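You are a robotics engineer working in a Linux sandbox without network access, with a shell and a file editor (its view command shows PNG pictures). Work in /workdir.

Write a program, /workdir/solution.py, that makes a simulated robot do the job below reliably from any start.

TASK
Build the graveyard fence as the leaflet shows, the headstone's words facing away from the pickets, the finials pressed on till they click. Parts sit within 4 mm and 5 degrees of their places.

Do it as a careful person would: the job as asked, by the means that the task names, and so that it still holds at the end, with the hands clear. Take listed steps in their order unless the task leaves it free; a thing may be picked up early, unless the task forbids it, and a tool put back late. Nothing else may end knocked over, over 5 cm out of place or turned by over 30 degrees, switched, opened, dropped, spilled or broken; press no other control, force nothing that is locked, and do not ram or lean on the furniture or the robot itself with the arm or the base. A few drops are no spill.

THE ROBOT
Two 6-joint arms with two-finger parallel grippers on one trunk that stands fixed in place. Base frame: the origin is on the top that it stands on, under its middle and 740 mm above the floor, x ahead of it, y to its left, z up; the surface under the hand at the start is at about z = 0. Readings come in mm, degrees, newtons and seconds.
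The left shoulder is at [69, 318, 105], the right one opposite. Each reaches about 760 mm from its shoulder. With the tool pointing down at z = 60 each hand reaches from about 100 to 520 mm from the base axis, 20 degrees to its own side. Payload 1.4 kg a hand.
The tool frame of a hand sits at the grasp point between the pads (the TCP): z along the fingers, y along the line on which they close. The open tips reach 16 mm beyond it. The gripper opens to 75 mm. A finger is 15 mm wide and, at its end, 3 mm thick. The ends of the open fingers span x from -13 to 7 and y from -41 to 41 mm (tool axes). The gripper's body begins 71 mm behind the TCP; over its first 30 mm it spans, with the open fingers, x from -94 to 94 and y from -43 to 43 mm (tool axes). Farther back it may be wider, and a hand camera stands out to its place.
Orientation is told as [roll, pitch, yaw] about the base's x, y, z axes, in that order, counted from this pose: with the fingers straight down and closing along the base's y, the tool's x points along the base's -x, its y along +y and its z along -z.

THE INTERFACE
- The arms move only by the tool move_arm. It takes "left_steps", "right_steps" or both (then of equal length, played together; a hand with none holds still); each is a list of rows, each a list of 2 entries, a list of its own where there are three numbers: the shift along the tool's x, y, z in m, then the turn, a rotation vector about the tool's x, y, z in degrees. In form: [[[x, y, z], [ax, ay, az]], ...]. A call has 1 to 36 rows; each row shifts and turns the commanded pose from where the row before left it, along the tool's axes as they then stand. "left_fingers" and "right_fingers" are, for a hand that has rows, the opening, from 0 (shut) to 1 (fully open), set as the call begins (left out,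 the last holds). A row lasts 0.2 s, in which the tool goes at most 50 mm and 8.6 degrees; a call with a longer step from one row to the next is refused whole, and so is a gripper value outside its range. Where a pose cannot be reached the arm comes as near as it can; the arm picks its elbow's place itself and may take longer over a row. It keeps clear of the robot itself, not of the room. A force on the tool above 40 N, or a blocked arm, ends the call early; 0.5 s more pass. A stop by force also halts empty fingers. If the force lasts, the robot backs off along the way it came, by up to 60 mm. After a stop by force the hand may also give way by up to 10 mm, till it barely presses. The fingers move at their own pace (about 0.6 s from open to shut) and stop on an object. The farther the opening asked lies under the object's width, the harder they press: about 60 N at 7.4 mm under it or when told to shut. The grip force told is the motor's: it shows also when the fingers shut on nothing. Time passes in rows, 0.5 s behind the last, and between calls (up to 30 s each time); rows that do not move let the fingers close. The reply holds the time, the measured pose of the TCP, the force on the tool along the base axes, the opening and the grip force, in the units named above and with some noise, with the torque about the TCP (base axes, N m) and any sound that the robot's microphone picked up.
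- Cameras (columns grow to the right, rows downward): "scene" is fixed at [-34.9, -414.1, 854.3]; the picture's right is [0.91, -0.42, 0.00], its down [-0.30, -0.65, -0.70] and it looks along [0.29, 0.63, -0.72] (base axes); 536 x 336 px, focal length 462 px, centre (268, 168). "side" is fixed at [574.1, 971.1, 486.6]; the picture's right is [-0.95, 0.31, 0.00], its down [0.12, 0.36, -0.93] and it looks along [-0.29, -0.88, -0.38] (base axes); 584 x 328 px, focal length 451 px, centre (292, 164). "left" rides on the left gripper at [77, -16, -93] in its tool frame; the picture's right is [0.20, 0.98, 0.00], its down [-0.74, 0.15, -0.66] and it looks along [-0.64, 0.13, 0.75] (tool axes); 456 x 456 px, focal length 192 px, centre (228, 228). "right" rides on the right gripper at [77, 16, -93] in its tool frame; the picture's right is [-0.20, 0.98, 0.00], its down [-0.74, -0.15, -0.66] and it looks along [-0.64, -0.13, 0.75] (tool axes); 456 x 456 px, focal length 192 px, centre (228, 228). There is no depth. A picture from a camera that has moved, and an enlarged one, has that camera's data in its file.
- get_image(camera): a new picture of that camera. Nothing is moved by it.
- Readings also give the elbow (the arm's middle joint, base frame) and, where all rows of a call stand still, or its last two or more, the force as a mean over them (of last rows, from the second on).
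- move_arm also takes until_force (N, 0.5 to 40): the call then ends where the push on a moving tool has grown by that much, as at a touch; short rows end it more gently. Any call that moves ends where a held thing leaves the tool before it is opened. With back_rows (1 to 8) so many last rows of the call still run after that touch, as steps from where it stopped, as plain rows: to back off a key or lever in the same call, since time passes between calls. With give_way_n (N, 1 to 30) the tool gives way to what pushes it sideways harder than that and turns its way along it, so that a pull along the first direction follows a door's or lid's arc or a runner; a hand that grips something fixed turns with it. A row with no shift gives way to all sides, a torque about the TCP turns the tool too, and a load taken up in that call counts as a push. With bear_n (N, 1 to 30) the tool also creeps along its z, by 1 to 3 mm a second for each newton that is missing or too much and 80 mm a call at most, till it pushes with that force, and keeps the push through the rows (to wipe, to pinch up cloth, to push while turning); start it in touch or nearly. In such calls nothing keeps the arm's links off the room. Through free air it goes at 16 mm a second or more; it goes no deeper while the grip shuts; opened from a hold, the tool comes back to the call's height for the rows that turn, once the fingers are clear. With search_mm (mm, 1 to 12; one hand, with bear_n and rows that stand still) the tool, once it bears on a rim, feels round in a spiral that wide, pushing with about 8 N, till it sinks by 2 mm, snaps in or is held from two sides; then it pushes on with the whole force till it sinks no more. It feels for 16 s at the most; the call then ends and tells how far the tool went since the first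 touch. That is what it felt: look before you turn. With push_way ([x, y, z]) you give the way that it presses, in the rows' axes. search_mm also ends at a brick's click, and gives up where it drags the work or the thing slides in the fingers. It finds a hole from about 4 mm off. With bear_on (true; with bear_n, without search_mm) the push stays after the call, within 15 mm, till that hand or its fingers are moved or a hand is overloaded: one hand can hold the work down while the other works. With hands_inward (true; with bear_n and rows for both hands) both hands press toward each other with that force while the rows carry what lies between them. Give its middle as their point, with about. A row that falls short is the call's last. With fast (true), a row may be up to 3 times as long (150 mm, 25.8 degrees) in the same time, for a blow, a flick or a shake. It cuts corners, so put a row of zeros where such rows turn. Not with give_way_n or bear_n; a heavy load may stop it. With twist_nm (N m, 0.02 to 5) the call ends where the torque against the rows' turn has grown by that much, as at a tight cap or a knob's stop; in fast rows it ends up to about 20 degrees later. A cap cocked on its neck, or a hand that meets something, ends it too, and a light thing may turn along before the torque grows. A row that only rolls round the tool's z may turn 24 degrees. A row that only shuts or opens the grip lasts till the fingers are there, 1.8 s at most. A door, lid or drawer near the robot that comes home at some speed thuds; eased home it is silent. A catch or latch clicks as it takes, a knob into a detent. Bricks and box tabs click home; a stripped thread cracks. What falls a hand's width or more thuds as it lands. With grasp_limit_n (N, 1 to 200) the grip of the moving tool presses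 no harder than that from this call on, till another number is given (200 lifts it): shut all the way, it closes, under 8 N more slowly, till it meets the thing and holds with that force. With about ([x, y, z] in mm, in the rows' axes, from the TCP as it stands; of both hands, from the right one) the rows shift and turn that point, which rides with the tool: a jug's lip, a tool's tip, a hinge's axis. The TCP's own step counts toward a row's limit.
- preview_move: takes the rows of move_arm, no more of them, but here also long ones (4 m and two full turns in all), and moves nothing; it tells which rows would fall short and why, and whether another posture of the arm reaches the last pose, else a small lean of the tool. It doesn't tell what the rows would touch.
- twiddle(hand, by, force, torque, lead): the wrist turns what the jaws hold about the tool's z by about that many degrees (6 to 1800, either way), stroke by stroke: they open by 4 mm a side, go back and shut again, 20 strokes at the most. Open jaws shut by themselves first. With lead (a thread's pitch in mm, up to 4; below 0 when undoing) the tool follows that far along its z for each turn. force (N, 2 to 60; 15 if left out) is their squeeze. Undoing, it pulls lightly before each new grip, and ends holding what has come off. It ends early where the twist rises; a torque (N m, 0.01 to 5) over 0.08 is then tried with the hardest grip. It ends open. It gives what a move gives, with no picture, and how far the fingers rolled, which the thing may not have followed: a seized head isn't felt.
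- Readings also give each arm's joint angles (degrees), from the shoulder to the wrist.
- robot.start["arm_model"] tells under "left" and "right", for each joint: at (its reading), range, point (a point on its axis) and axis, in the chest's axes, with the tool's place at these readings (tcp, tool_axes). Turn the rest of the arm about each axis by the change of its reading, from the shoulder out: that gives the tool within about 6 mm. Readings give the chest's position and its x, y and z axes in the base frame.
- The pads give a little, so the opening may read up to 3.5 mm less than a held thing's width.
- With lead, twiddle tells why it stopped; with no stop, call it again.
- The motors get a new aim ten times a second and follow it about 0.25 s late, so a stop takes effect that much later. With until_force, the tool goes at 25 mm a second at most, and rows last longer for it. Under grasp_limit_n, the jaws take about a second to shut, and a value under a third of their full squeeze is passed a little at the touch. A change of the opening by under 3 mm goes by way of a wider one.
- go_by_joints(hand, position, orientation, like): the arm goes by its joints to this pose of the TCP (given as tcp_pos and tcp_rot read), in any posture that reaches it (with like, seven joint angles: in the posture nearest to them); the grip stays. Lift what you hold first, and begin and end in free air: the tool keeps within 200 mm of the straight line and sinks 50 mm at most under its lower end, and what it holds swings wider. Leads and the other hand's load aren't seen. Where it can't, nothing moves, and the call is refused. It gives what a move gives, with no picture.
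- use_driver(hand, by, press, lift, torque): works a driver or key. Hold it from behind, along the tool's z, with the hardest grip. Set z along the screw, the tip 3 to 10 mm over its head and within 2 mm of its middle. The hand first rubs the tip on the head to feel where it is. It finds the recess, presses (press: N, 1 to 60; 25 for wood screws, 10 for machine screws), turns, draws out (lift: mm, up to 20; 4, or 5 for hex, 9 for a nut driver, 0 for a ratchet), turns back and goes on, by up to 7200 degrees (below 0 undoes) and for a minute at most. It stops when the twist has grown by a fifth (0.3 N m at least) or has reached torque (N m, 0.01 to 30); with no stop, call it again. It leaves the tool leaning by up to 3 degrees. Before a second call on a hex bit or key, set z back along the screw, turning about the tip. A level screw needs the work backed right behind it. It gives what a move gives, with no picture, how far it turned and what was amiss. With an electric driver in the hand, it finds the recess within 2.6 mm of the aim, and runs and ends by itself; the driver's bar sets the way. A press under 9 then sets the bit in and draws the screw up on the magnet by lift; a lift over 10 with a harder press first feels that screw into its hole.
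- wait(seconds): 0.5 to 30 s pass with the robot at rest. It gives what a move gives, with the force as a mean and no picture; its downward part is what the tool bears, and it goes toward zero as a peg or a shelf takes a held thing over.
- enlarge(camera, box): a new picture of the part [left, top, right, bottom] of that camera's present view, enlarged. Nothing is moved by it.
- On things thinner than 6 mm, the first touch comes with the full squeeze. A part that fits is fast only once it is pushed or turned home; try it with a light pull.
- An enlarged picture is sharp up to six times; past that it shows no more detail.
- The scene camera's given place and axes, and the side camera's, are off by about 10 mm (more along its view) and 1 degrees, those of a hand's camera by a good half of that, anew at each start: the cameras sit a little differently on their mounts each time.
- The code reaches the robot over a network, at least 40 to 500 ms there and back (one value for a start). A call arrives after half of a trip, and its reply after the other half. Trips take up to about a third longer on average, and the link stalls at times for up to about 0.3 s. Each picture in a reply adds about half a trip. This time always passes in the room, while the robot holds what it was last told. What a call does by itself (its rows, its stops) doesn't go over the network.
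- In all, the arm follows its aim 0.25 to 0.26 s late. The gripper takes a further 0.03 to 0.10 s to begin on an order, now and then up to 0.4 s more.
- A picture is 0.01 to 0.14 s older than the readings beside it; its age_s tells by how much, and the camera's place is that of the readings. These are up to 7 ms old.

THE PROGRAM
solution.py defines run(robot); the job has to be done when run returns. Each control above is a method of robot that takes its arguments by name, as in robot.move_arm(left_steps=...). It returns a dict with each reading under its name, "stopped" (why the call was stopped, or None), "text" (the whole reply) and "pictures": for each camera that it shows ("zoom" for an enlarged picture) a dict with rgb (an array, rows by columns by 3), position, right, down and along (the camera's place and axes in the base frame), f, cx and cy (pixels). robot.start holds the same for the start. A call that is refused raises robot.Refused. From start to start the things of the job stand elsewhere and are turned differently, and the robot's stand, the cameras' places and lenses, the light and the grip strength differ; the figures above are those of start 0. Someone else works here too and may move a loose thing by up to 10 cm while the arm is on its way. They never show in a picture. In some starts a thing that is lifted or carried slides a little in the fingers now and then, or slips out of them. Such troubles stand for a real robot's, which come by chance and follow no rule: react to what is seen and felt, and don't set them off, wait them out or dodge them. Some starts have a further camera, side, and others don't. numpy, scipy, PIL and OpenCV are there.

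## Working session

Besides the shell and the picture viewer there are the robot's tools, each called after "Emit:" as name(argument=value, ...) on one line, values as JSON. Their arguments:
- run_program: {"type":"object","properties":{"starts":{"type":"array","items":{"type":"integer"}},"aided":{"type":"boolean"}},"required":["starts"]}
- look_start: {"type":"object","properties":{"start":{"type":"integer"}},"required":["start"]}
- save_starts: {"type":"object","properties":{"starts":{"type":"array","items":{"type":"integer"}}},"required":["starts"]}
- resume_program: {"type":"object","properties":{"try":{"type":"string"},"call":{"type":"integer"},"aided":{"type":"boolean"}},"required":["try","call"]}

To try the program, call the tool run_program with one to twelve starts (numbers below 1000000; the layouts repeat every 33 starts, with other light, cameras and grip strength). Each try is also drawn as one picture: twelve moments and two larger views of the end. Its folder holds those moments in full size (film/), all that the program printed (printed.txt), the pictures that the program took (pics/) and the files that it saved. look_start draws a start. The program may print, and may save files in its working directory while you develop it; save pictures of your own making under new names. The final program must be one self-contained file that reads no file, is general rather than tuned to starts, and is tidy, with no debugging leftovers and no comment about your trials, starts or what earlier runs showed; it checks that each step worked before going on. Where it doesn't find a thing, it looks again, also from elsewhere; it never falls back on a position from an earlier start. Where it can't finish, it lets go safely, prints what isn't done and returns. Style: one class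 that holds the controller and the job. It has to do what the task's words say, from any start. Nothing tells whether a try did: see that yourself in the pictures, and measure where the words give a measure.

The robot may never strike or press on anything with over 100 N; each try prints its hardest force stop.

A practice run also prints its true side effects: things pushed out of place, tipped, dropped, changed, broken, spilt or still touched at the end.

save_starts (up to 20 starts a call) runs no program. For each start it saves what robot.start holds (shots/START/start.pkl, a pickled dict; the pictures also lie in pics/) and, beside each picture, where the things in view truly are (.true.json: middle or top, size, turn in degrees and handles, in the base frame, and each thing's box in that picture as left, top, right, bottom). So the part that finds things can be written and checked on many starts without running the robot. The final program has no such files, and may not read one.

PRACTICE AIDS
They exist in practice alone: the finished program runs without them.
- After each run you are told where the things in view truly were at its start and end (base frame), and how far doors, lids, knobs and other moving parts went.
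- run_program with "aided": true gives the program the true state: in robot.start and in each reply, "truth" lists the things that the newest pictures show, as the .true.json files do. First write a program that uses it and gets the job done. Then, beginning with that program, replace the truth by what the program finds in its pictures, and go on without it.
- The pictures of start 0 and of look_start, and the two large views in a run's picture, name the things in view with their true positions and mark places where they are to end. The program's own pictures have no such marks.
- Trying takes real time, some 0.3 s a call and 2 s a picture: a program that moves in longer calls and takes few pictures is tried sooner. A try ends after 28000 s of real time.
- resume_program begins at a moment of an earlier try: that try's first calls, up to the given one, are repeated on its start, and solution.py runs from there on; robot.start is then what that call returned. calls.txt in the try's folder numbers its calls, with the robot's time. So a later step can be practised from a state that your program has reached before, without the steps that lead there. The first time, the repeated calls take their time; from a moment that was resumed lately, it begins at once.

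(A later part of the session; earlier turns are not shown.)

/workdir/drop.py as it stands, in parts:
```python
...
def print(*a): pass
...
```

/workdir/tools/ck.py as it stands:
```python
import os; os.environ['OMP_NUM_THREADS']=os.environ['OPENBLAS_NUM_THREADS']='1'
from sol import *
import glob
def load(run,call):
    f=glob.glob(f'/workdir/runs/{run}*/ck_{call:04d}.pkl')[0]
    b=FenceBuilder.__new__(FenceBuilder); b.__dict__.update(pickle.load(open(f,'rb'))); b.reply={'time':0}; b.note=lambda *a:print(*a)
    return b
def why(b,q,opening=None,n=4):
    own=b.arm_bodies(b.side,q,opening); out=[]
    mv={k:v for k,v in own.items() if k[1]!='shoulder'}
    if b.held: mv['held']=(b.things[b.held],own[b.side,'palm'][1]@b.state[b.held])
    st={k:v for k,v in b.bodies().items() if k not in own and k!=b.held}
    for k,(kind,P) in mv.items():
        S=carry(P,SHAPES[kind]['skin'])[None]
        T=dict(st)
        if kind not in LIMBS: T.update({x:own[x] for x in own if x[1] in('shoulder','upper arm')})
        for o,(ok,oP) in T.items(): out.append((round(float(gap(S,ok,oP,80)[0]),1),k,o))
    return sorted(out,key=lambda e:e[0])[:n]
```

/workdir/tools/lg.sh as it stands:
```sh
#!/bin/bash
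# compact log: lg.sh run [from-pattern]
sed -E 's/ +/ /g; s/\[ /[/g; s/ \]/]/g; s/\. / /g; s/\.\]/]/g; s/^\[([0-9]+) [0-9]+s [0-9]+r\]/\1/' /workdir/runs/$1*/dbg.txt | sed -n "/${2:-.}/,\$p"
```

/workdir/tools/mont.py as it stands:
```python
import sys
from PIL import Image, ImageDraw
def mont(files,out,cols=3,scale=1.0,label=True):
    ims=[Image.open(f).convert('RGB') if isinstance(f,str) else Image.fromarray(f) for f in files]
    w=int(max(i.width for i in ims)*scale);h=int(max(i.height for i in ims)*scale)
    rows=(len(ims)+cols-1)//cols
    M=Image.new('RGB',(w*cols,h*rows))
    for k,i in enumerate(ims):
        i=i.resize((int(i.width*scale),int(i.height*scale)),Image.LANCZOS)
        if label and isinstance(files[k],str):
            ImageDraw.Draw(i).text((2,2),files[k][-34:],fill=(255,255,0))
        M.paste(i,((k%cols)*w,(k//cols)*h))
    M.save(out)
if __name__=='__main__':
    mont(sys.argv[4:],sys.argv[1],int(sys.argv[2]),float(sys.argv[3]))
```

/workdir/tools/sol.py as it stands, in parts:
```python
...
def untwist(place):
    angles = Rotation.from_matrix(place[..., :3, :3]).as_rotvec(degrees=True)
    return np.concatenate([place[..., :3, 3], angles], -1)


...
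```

```bash
cd /workdir && tools/lg.sh 018_start124 | sed -n 1,75p | grep -vE "travel|leaflet" | cut -c1-190 | head -48; python3 - <<'EOF'
import cv2,numpy as np,glob
L=[('110',215),('114',430),('118',193),('118',394),('125',168),('125',665)]
ims=[]
for s,n in L:
    f=[f for f in sorted(glob.glob(f'runs/018_start{s}/drop_*.jpg')) if int(f[-8:-4])>n][0]
    a=cv2.imread(f); a=cv2.resize(a,(640,400),interpolation=cv2.INTER_CUBIC); cv2.putText(a,f'{s}:{n}',(5,20),0,0.6,(0,255,255),2); ims.append(a)
cv2.imwrite('v/a.png',np.vstack([np.hstack(ims[i:i+3]) for i in (0,3)]))
EOF
```

```text
0 PLAN ['scene', 'side']
0 look [1] ['left'] finger+:1.00/68 finger-:0.99/75
0 look [2] ['right'] finger+:1.00/67 finger-:0.94/77
4 rated base [(0.42, 0.41, 0.59, 161, 510, 170), (0.41, 0.41, 0.56, 153, 517, 121), (0.37, 0.53, 0.4, 129, 541, -116), (0.36, 0.35, 0.53, 159, 529, 133)]
4 rated block [(0.75, 0.81, 0.91, 78, 242, 360), (0.74, 0.81, 0.91, 76, 245, 357), (0.74, 0.8, 0.9, 81, 244, 358), (0.73, 0.77, 0.92, 77, 242, 363)]
4 close ('block', 0.75, 0.81, 0.92, 76, 242, 360)
4 found block scene 0.75 [242.2 360.1 16.8] [-0 0 100]
4 rated filled-holder [(0.36, 0.46, 0.49, 72, 51, 636)]
4 rated rail [(0.74, 0.78, 0.92, 86, 321, 159), (0.74, 0.76, 0.92, 91, 325, 160), (0.72, 0.76, 0.9, 90, 324, 159), (0.72, 0.76, 0.89, 90, 324, 159)]
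5 close ('rail', 0.79, 0.8, 0.9, 290, 321, 160)
5 found rail scene 0.79 [321.2 160.7 6] [-0 0 100]
6 look [3] ['side'] block:0.81/72 rail:0.66/103
6 rated base [(0.75, 0.72, 0.91, 267, 250, 144), (0.75, 0.71, 0.91, 268, 250, 144), (0.56, 0.5, 0.75, 220, 251, 144)]
6 close ('base', 0.76, 0.72, 0.93, 271, 251, 144)
6 found base side 0.76 [234.6 143.3 22.1] [-0.1 -0.6 100]
6 rated filled-holder [(0.77, 0.75, 0.96, 144, 327, -65), (0.77, 0.74, 0.96, 140, 326, -62), (0.76, 0.74, 0.95, 139, 326, -65), (0.7, 0.77, 0.8, 142, 325, -65)]
6 close ('filled-holder', 0.77, 0.74, 0.96, 143, 327, -64)
6 found filled-holder side 0.77 [326.4 -64.3 41] [-0.2 -0.1 100]
7 look [4] ['scene'] block:0.73/83 rail:0.88/242 base:0.37/166
7 rated tall [(0.88, 0.96, 0.98, 118, 270, 387), (0.8, 0.87, 0.91, 117, 271, 332), (0.4, 0.47, 0.54, 96, 214, 386), (0.39, 0.44, 0.53, 118, 215, 330)]
8 close ('tall 0', 0.88, 0.96, 0.98, 113, 270, 387) ('short', 0.76, 0.87, 0.86, 93, 270, 387)
8 found tall 0 scene 0.88 [270.3 387.2 88.5] [0 -0 100]
9 close ('tall 1', 0.79, 0.87, 0.9, 110, 271, 332) ('short', 0.66, 0.75, 0.77, 92, 271, 332)
9 found tall 1 scene 0.79 [271.5 331.5 88.5] [0 -0 100]
9 rated short [(0.82, 0.95, 0.98, 47, 214, 386), (0.49, 0.52, 0.66, 95, 215, 330)]
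10 close ('short 0', 0.84, 0.96, 0.98, 58, 214, 386)
10 found short 0 scene 0.84 [214.2 386.1 73.5] [-0 -0 100]
11 close ('short 1', 0.51, 0.49, 0.73, 94, 215, 330)
12 look [5] ['side'] tall0:0.69/55 tall1:0.90/39 short0:0.44/78
12 rated short [(0.51, 0.59, 0.76, 34, 214, 333)]
13 close ('short 1', 0.59, 0.66, 0.81, 48, 214, 333)
16 look [6] ['left'] block:0.25/59 rail:0.37/238 base:0.20/491 filled-holder:0.24/153 tall0:0.12/94 tall1:0.16/93 short0:0.09/43
16 rated short []
19 look [7] ['left'] block:0.15/134 rail:0.95/201 base:0.65/74 tall0:0.30/77 tall1:0.10/84 short0:0.11/73
19 rated short []
19 MISHAP the pickets can't be told apart 75.1 [245.3 320.9 252]
26 look [8] ['scene'] block:0.94/78 rail:0.86/73 base:0.66/89 filled-holder:0.83/54
27 look [9] ['side'] block:0.86/64 rail:0.80/92 base:0.93/272 filled-holder:0.96/143
28 look [10] ['scene'] block:0.72/82 rail:0.87/222 base:0.34/171
28 rated tall [(0.88, 0.96, 0.99, 116, 270, 385), (0.79, 0.87, 0.9, 115, 271, 329), (0.39, 0.46, 0.53, 93, 214, 384), (0.38, 0.43, 0.52, 117, 215, 328)]
29 close ('tall 0', 0.88, 0.96, 0.99, 113, 270, 385) ('short', 0.77, 0.87, 0.87, 93, 270, 385)
29 found tall 0 scene 0.88 [270.3 385.1 88.4] [-0.1 -0 100]
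30 close ('tall 1', 0.78, 0.87, 0.89, 109, 271, 329) ('short', 0.65, 0.74, 0.78, 90, 271, 329)
30 found tall 1 scene 0.78 [271.2 329.5 88.4] [-0.1 -0 100]
30 rated short [(0.81, 0.95, 0.96, 49, 214, 384), (0.49, 0.51, 0.67, 96, 215, 328)]
31 close ('short 0', 0.84, 0.96, 0.98, 58, 214, 384)
31 found short 0 scene 0.84 [214.1 384.3 73.3] [-0.1 -0 100]
32 close ('short 1', 0.5, 0.5, 0.71, 95, 215, 328)
```

View /workdir/v/a.png

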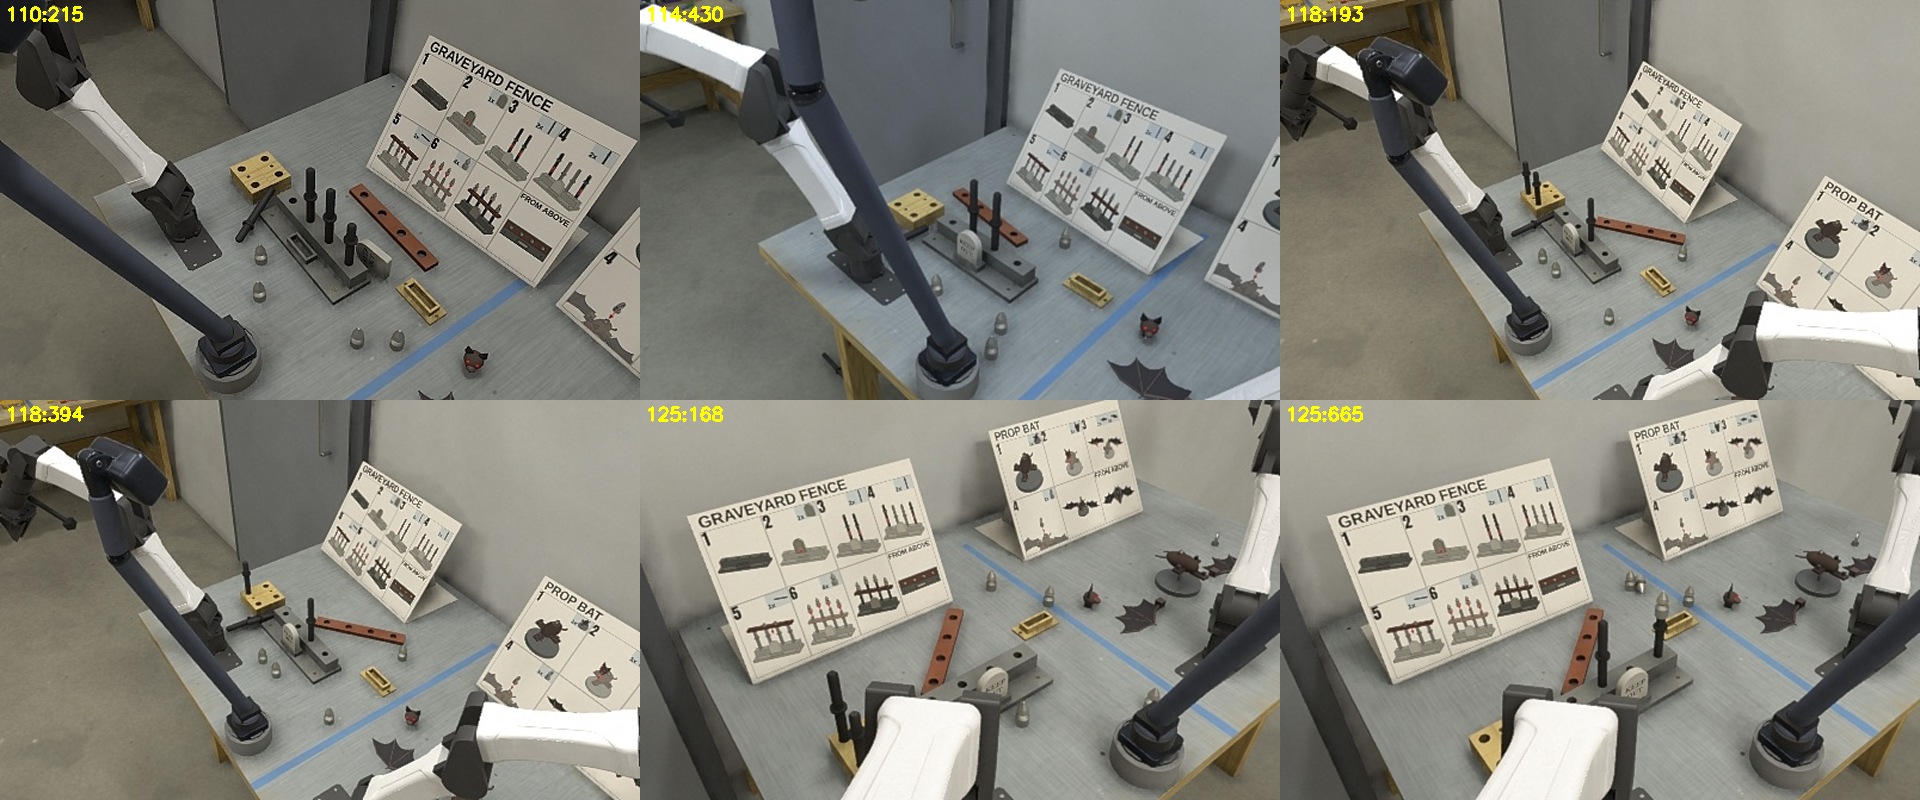

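```bash
cd /workdir && tools/py mont.py ../v/a.png 3 0.55 ../runs/018_start124/ov/00{8,4,5,6,7,3}.jpg
```

```text
(no output)
```

View /workdir/v/a.png

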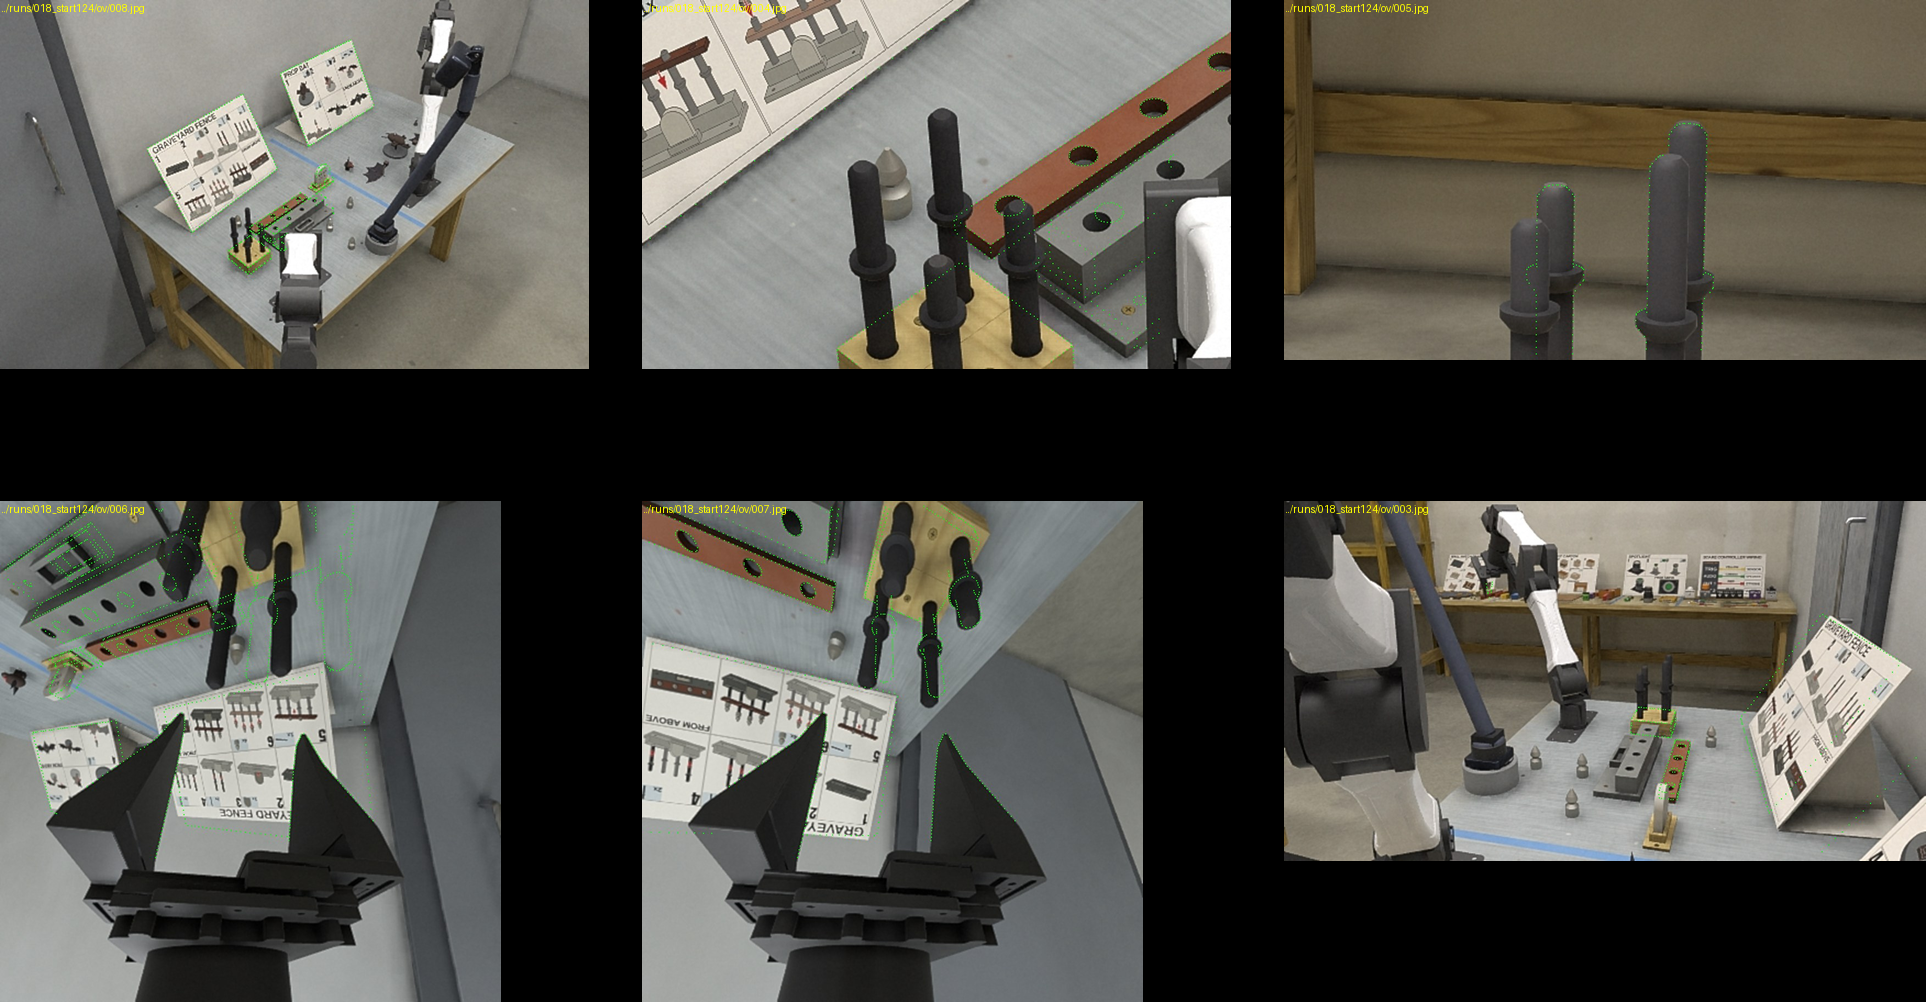

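Emit:
save_starts(starts=[124,125,1001,2002,3003,4004,5005,60006,70007,80008,90009,100010,200011,300012,400013,500014,600015,700016,800017,900018])

```text
shots/124: start.pkl, pics/000_scene.true.json, pics/000_right.true.json, pics/000_left.true.json, pics/000_side.true.json
shots/125: start.pkl, pics/000_scene.true.json, pics/000_right.true.json, pics/000_left.true.json, pics/000_side.true.json
shots/1001: start.pkl, pics/000_scene.true.json, pics/000_right.true.json, pics/000_left.true.json, pics/000_side.true.json
shots/2002: start.pkl, pics/000_scene.true.json, pics/000_right.true.json, pics/000_left.true.json, pics/000_side.true.json
shots/3003: start.pkl, pics/000_scene.true.json, pics/000_right.true.json, pics/000_left.true.json, pics/000_side.true.json
shots/4004: start.pkl, pics/000_scene.true.json, pics/000_right.true.json, pics/000_left.true.json, pics/000_side.true.json
shots/5005: start.pkl, pics/000_scene.true.json, pics/000_right.true.json, pics/000_left.true.json, pics/000_side.true.json
shots/60006: start.pkl, pics/000_scene.true.json, pics/000_right.true.json, pics/000_left.true.json, pics/000_side.true.json
shots/70007: start.pkl, pics/000_scene.true.json, pics/000_right.true.json, pics/000_left.true.json, pics/000_side.true.json
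shots/80008: start.pkl, pics/000_scene.true.json, pics/000_right.true.json, pics/000_left.true.json, pics/000_side.true.json
shots/90009: start.pkl, pics/000_scene.true.json, pics/000_right.true.json, pics/000_left.true.json, pics/000_side.true.json
shots/100010: start.pkl, pics/000_scene.true.json, pics/000_right.true.json, pics/000_left.true.json, pics/000_side.true.json
shots/200011: start.pkl, pics/000_scene.true.json, pics/000_right.true.json, pics/000_left.true.json, pics/000_side.true.json
shots/300012: start.pkl, pics/000_scene.true.json, pics/000_right.true.json, pics/000_left.true.json, pics/000_side.true.json
shots/400013: start.pkl, pics/000_scene.true.json, pics/000_right.true.json, pics/000_left.true.json, pics/000_side.true.json
shots/500014: start.pkl, pics/000_scene.true.json, pics/000_right.true.json, pics/000_left.true.json, pics/000_side.true.json
shots/600015: start.pkl, pics/000_scene.true.json, pics/000_right.true.json, pics/000_left.true.json, pics/000_side.true.json
shots/700016: start.pkl, pics/000_scene.true.json, pics/000_right.true.json, pics/000_left.true.json, pics/000_side.true.json
shots/800017: start.pkl, pics/000_scene.true.json, pics/000_right.true.json, pics/000_left.true.json, pics/000_side.true.json
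shots/900018: start.pkl, pics/000_scene.true.json, pics/000_right.true.json, pics/000_left.true.json, pics/000_side.true.json
```

```bash
cd /workdir && python3 - <<'EOF'
import pickle,glob,numpy as np
rows=[]
for d in glob.glob('shots/*'):
    s=pickle.load(open(d+'/start.pkl','rb')); o=[]
    for c in ('scene','side'):
        p=s['pictures'][c]; v=np.array(p['position'])-[256,170,0]
        o+= [int(np.degrees(np.arctan2(v[1],v[0]))%360),int(np.degrees(np.arcsin(v[2]/np.linalg.norm(v)))),round(p['f']/np.linalg.norm(v),2)]
    rows.append(o+[int(d[6:])])
print('; '.join(f"{r[6]}:{r[0]}/{r[1]}/{r[2]},{r[3]}/{r[4]}" for r in sorted(rows)))
EOF
tools/lg.sh 018_start124 "^41 MISHAP" | sed -n 1,60p | grep -E "look|found" | cut -c1-170 | head -22; cat > /tmp/t.py <<'EOF'
from ck import *
for d in sorted(glob.glob('/workdir/runs/01[5678]*')):
    f=sorted(glob.glob(d+'/ck_*'))[-1]; b=load(d.split('/')[-1],int(f[-8:-4])); F=b.state['left','foot']
    print(d[-9:],(F[:3,3]-[60,300,105]).round(),untwist(F)[3:],b.state['left','zero'],b.state['left','sag'][1:5].round())
EOF
tools/py /tmp/t.py | sed -E 's/ +/ /g; s/\. / /g'
```

```text
18:108/40/0.45,276/19; 700016:110/32/0.2,125/29; 90009:110/46/0.44,112/15; 70007:116/38/0.41,106/23; 400013:118/38/0.45,122/14; 14:128/45/0.31,98/29; 20:130/36/0.33,132/12; 124:135/44/0.28,280/25; 125:144/47/0.49,227/30; 200011:214/58/0.42,221/23; 500014:215/58/0.42,216/23; 31:220/45/0.44,227/22; 22:221/50/0.39,109/25; 36:222/44/0.43,98/28; 21:224/42/0.32,249/24; 3:224/47/0.32,222/23; 15:225/40/0.41,272/16; 19:225/48/0.32,223/20; 900018:225/52/0.39,126/28; 17:225/53/0.31,235/27; 35:226/38/0.43,95/25; 300012:226/38/0.43,124/33; 800017:226/51/0.43,218/21; 8:226/52/0.4,234/23; 24:227/38/0.43,107/31; 13:227/50/0.42,112/26; 6:229/46/0.42,250/17; 32:230/35/0.41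,125/36; 2:230/41/0.42,96/24; 38:230/52/0.33,238/23; 10:231/48/0.42,250/18; 27:232/52/0.4,243/20; 4004:233/45/0.43,149/26; 5:235/47/0.44,240/18; 4:235/53/0.31,231/30; 5005:235/56/0.32,241/27; 34:236/50/0.42,225/17; 28:236/53/0.42,232/21; 12:236/54/0.4,243/19; 25:237/36/0.44,145/27; 16:237/46/0.43,229/28; 1:237/51/0.32,227/18; 600015:238/36/0.43,223/25; 9:238/36/0.43,240/25; 80008:239/43/0.44,243/18; 26:241/43/0.42,226/23; 39:242/36/0.25,233/28; 7:242/39/0.43,125/27; 2002:242/54/0.4,227/19; 3003:242/56/0.43,239/22; 1001:243/45/0.43,139/24; 0:243/52/0.43,68/29; 11:244/51/0.43,146/29; 29:245/44/0.4,229/21; 37:246/50/0.42,231/27; 33:248/52/0.43,237/18; 60006:249/40/0.33,265/18; 30:252/55/0.32,137/27; 100010:265/51/0.29,119/15; 23:297/49/0.42,132/24
47 look [14] ['scene'] block:0.73/78 rail:0.69/61 base:0.45/65 filled-holder:0.84/49
48 look [15] ['side'] block:0.86/66 rail:0.82/90 base:0.94/266 filled-holder:0.96/141
49 look [16] ['scene'] block:0.51/81 rail:0.61/202 base:0.16/177
50 found tall 0 scene 0.88 [269.8 382.1 88.6] [-0.1 -0 100]
51 found tall 1 scene 0.8 [270.8 326.3 88.6] [-0.1 -0 100]
52 found short 0 scene 0.84 [213.6 381.2 73.5] [-0.2 -0 100]
54 look [17] ['side'] tall0:0.62/58 tall1:0.84/38 short0:0.48/73
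58 look [18] ['left'] block:0.84/69 rail:0.98/55 tall0:0.89/70 tall1:0.84/100 short0:0.96/50
59 found short 1 left 0.82 [214.3 324.7 73.7] [-0.2 -0.1 100]
62 look [19] ['left'] rail:0.88/170 base:0.84/360 filled-holder:0.90/125
65 look [20] ['left'] block:0.99/147 rail:1.00/259 base:0.88/545 tall0:0.98/50 tall1:1.00/27 short0:0.96/74 short1:0.90/52
68 look [21] ['left'] rail:0.98/131 base:0.79/439 filled-holder:0.93/84 tall1:0.81/88
72 look [22] ['scene'] rail:0.80/41 base:0.78/32 filled-holder:0.96/230
73 found finial 0 scene 0.74 [175.8 -43.4 24] [-0 -0 100]
74 look [23] ['scene'] rail:1.00/29 base:0.92/13 filled-holder:0.99/263 finial0:1.00/14
75 look [24] ['scene'] block:1.00/156 rail:0.92/133 base:0.69/147 filled-holder:0.99/139 tall0:0.99/75 tall1:0.97/66 short0:1.00/37 short1:0.82/60 finial0:0.89/45
76 found finial 1 scene 0.76 [51 98.4 24] [0 -0 100]
77 found finial 2 scene 0.7 [151.3 87.3 24] [0 -0 100]
78 look [25] ['scene'] block:1.00/32 rail:0.92/146 base:0.72/128 filled-holder:0.98/200 tall0:1.00/87 tall1:0.99/79 short0:1.00/25 short1:0.73/70
79 found finial 3 scene 0.77 [379.1 281.2 24] [0 -0 100]
80 look [26] ['scene'] rail:1.00/32 base:0.92/13 finial0:1.00/15 holder:1.00/195 stone:0.97/115
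84 look [27] ['left'] finial0:0.96/81 holder:0.95/145
5_start39 [ 3 9 -2.] [ 0.1 -0.7 0 ] [-0 0 -0.3 -0.2 -1.2 0 ] [ 2 -0 3 6.]
5_start47 [ 9 22 -3.] [-0.3 -1 -0.1] [ 0.4 1.2 0.4 3.5 -0.1 0.1] [-2 1 2 4.]
5_start56 [ 1 -2 -4.] [-0.1 -1.4 0.1] [-0.3 0.5 0.7 2.1 0.9 -3.5] [ 2 -2 4 4.]
6_start33 [-1 -1 -3.] [ 0.3 -1.5 -0 ] [ 0 0.6 0.7 2.1 -0.4 0.8] [ 2 -1 4 4.]
6_start38 [16 -0 -2.] [-0.3 -0.5 -0 ] [ 0.1 0.3 -0 2.4 1.6 -0.5] [0 1 4 5.]
6_start46 [-15 -14 1.] [ 0.2 -1.2 -0 ] [ 0.1 0.4 0.8 -1.7 -1 -0.8] [ 1 -0 4 5.]
6_start49 [-16 -1 -1.] [ 0.1 -0.5 0.3] [-0.8 0 0.3 0.4 -1.2 1.9] [ 1 -1 3 4.]
6_start50 [-12 5 1.] [ 0.4 -0.7 0.1] [-0.2 -0.5 0.6 -6.2 0 1.6] [ 3 -1 1 5.]
6_start80 [ 0 5 -2.] [-0.1 -0.8 -0.1] [ 0.2 0.3 0.5 3.5 -0.1 0.3] [1 0 3 4.]
_start100 [-24 -2 -1.] [ 0 -0.7 0 ] [-0.1 0.2 -0.2 -2.7 0.6 -0.8] [1 0 3 4.]
_start103 [30 4 -2.] [-0.2 -0.9 -0.2] [ 0.8 -0 0.8 3 1.3 2.4] [1 0 1 5.]
_start106 [-6 -6 -1.] [ 0.1 -0.4 0 ] [-0.1 0.1 -0.8 -3.5 -1 -6.1] [1 1 0 6.]
_start107 [-27 -16 -1.] [ 0.2 -1 0.3] [-1 0.5 0.4 0.6 -3.3 0.2] [ 2 -1 2 6.]
_start108 [-4 2 -2.] [ 0.1 -1.4 -0.2] [ 0.5 0.3 -0.5 -3.3 0.9 -2.9] [2 1 2 5.]
_start109 [ 2 -17 -3.] [ 0.1 -0.8 0 ] [-0.2 -0 0.4 2.1 0.1 -1.6] [ 2 -0 3 5.]
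_start110 [-24 -15 -1.] [-0 -1.3 -0.1] [ 0.4 0.4 0.4 -1.6 -0.4 -0.9] [1 0 4 8.]
_start111 [ 2 39 -1.] [-0.1 -1.4 0 ] [-0.1 0.6 0.7 0.2 -0.1 -0.6] [ 1 -1 6 6.]
_start114 [-15 -4 -3.] [ 0.1 -1.2 0.4] [-1.3 0.5 0.2 1.8 -1.1 -1.2] [1 0 3 4.]
_start118 [-16 -3 -0.] [ 0.1 -0.8 0.2] [-0.8 0.6 -0.1 0.1 -0.6 1.8] [0 1 3 5.]
_start120 [ -9 -23 -2.] [-0.1 -0.6 -0.2] [ 0.8 0.2 0.2 0.2 2.1 -0.1] [ 1 -0 3 6.]
_start121 [ 5 31 -1.] [ 0.1 -0.4 0.2] [-0.7 -0.2 0.2 0.9 -0.8 -0.3] [ 1 -0 4 6.]
_start124 [-9 21 1.] [ 0.4 -1.2 0.1] [-0.4 0.3 0.5 -1.2 0 -1.1] [ 2 -0 4 3.]
_start125 [-10 7 0.] [ 0.2 -1.1 -0 ] [ 0.1 0.9 -0.2 0.7 -0.7 -4 ] [-0 1 4 -0.]
```

```bash
cd /workdir && for x in 110:215 118:193 125:168; do echo "## $x"; tools/lg.sh 018_start${x%:*} "^${x#*:} DROP" | grep -E "lead|both|close|MISHAP" | sed 's/array//g' | cut -c1-130 | sed -n 2,13p; done
```

```text
## 110:215
227 lead scene 0.61 [162.1 224.3 14.1] [-83.5 -54.9 4.7]
228 both side [(0.2, ([162., 224., 14]), ([-83., -55., 5]))]
233 lead side 0.48 [226 370.1 12.4] [-97.9 -18.8 7.3]
234 both scene [(0.13, ([237., 377., 16]), ([-89., -42., -17]))]
241 lead scene 0.67 [165.5 229.3 9.1] [-84.7 -53.2 0.6]
242 both side [(0.25, ([166., 223., 21]), ([-88., -45., -18]))]
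246 lead side 0.47 [-0.8 -324.9 8.5] [-0.3 100 0.8]
249 both left [(0.33, ([-1., -325., 8]), ([-0., 100., 1]))]
250 close ('short 0', 0.3, 0.35, 0.45, 94, 183, -225) ('short 0', -0.04, 0.18, 0.1, 31, 0, -392)
258 lead left 0.48 [522 -320.7 12.8] [31.3 94.7 7]
259 both scene [(0.53, ([500., -321., 25]), ([7., 98., 21]))]
260 close ('short 0', 0.46, 0.69, 0.56, 36, 499, -385) ('short 0', 0.26, 0.46, 0.24, 120, 494, -388)
## 118:193
211 lead scene 0.53 [22.8 -120 8.2] [-100 -2 0.6]
211 lead scene 0.5 [400 85.3 12.2] [60.8 -79.3 3.7]
214 both left [(0.2, ([9., -150., 59]), ([-100., 1., -5]))]
217 both left [(0.08, ([400., 85., 12]), ([61., -79., 4]))]
219 lead scene 0.5 [98.7 285.4 12.3] [-98.8 -14 5.9]
219 lead scene 0.49 [96.2 292.5 18.4] [-98.9 13.4 6.2]
220 lead scene 0.5 [393.9 69.2 16.6] [58.1 -81.3 5]
223 both left [(0.1, ([382., 97., 9]), ([58., -81., 5]))]
224 lead scene 0.65 [1.2 586.8 15] [-6.9 99.3 9.1]
224 lead scene 0.62 [2.7 603.2 9.2] [3.3 -99.9 1.1]
224 lead scene 0.56 [80 288.4 9] [99.9 4.2 1.6]
224 lead scene 0.48 [175.9 300.8 12.8] [-98.5 -15.8 6.9]
## 125:168
188 lead left 0.71 [174.3 278.6 11.2] [-98.8 14.7 4.3]
189 both scene [(0.18, ([174., 279., 11]), ([-99., 15., 4]))]
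201 lead left 0.54 [335.9 135.4 19.1] [-69.1 72.3 1.5]
202 both scene [(0.01, ([336., 135., 19]), ([-69., 72., 2]))]
205 both left [(0.06, ([334., 137., 19]), ([-72., 69., 7]))]
208 both left [(0.06, ([344., 110., 32]), ([-58., 80., -14]))]
223 lead left 0.57 [711.4 -19.2 17] [-21.2 97.1 10.6]
223 lead left 0.55 [712.1 -86.7 16.2] [-21.4 -97.2 9.2]
227 MISHAP tall 1 was not found 75.0 [53.2 521.2 261.6]
276 MISHAP tall 1 was not found 75.0 [305.9 507.7 232.2]
322 MISHAP tall 1 was not found 75.0 [354.4 463.6 225.9]
406 MISHAP short 0 is not held well 0.0 [263.7 348.6 230.3]
```

```bash
cd /workdir && f(){ echo "## $1"; tools/lg.sh 018_start$1 | awk -v a=$2 -v b=$3 '$1>=a&&$1<=b' | grep -vE "look|settle|travel|TRUTH|lead|both|rated|close|OFFSET" | sed 's/np.float64//g' | cut -c1-150; }; f 111 485 529; f 125 426 444; f 121 151 172; f 121 550 569; f 120 626 644
```

```text
## 111
486 lower -2 [0.9 -1.2 0.9 0.2 0 -0.1] [0.8, 0.7, -0.2] 14.6
492 plans short 0 [(5, (7.6)), (3, (11.1)), (3, (9.7)), (3, (13.2))]
502 grasp short 0 [40.2 172.8 8.7 32.2 86.7 -56] err [-0.6 -0.8 -0.4 0.1 -0.3 -0.1] [75.9 21.8 107.9 68.2 81.6 18.9]
503 MISHAP short 0 is not held well 21.2 [82.4 109 22.1]
516 found short 0 side 0.8 [78.1 116.1 11.3] [55.1 -83.3 5.3]
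516 plans short 0 [(5, (7.6)), (5, (9.7)), (3, (11.1)), (3, (9.7))]
528 grasp short 0 [40.6 172.9 9.2 42.3 80.5 -44.8] err [-0.4 0.4 2 -0 0.2 0.1] [75.8 22.5 108 68.3 81.4 18.2]
529 MISHAP short 0 is not held well 22.0 [83.4 110.5 20.1]
## 125
426 found short 0 scene 0.81 [266.5 345.3 41.7] [-99.2 9.8 7.8]
426 plans short 0 [(-14, (7.6)), (-17, (11.1))]
434 grasp short 0 [331.8 339.1 37.3 -118.7 6.4 129.5] err [1.3 -0.2 -0.9 0.2 0.4 -0.3] [-12.1 -18.4 135.6 45.5 85.2 -12.8]
440 inhand [-1 -0 0 -0.1 0.3 0.4] 14.5
440 MISHAP there is no way to set short 0 down 14.5 [258.4 347.8 104.1]
444 !! {'stopped': 'stopped in row 15 (left hand): the held thing left the tool; the commanded pose is now the measured one', 'heard': 'thud, thud, th
444 MISHAP stopped in row 15 (left hand): the held thing left the tool; the commanded pose is now the measured one 0.0 [290.5 436.8 334.4]
## 121
151 RELOCATE stone left -46 [220 -20 0 -0 -0 -156.3]
151 plans stone [(-18, (15.9)), (-26, (10.9))]
164 grasp stone [207.9 -22 6.7 -112 -27.6 -111.8] err [0.1 -0 0.5 -0.1 -0 -0.2] [52.7 30.6 91.1 64.3 56.1 -102.1]
171 inhand [-2 0 -0.2 -0.3 0.3 0.2] 55.0
172 preview 29 row 29 (row 29: the arm would meet the robot's body; short by 15.0 mm and 2.0 degrees; no clear posture reaches the last pose from here
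172 MISHAP there is no way to set stone down 55.0 [248 3.4 53.6]
## 121
552 inhand [-0.2 -0.1 -1.6 0.3 -0.4 -0.3] 22.0
555 line 24.0 [-43.8 -14.5 -6.8 0.1 -0.1 -0.5] inhand [-0.2 -0 -1.4 0.1 -0.2 -0.4]
561 line 1.5 [-5.2 -1.9 -1.5 -0 0.4 0.1] inhand [-0.5 0.1 -1 0.1 -0.5 -0.4]
563 lower -2 [-2.1 -1.5 -0.7 0.3 0 -0.5] [1.2, -0.3, 0.7] 22.0
569 MISHAP finial 0 is not where it was 38.0 [357.6 249.5 76.4]
## 120
626 found finial 3 side 0.76 [438.3 137.2 10] [90.4 41.4 -10.2]
626 plans finial 3 [(-5, (11.0))]
640 grasp finial 3 [415.8 128.7 13.1 -16.8 95.8 19.6] err [0.6 0.9 1.6 -0.1 0.2 0.1] [10.6 37.5 80.2 60.8 74.2 35.5]
644 MISHAP finial 3 is not held well 0.0 [421.8 134.5 60.7]
```

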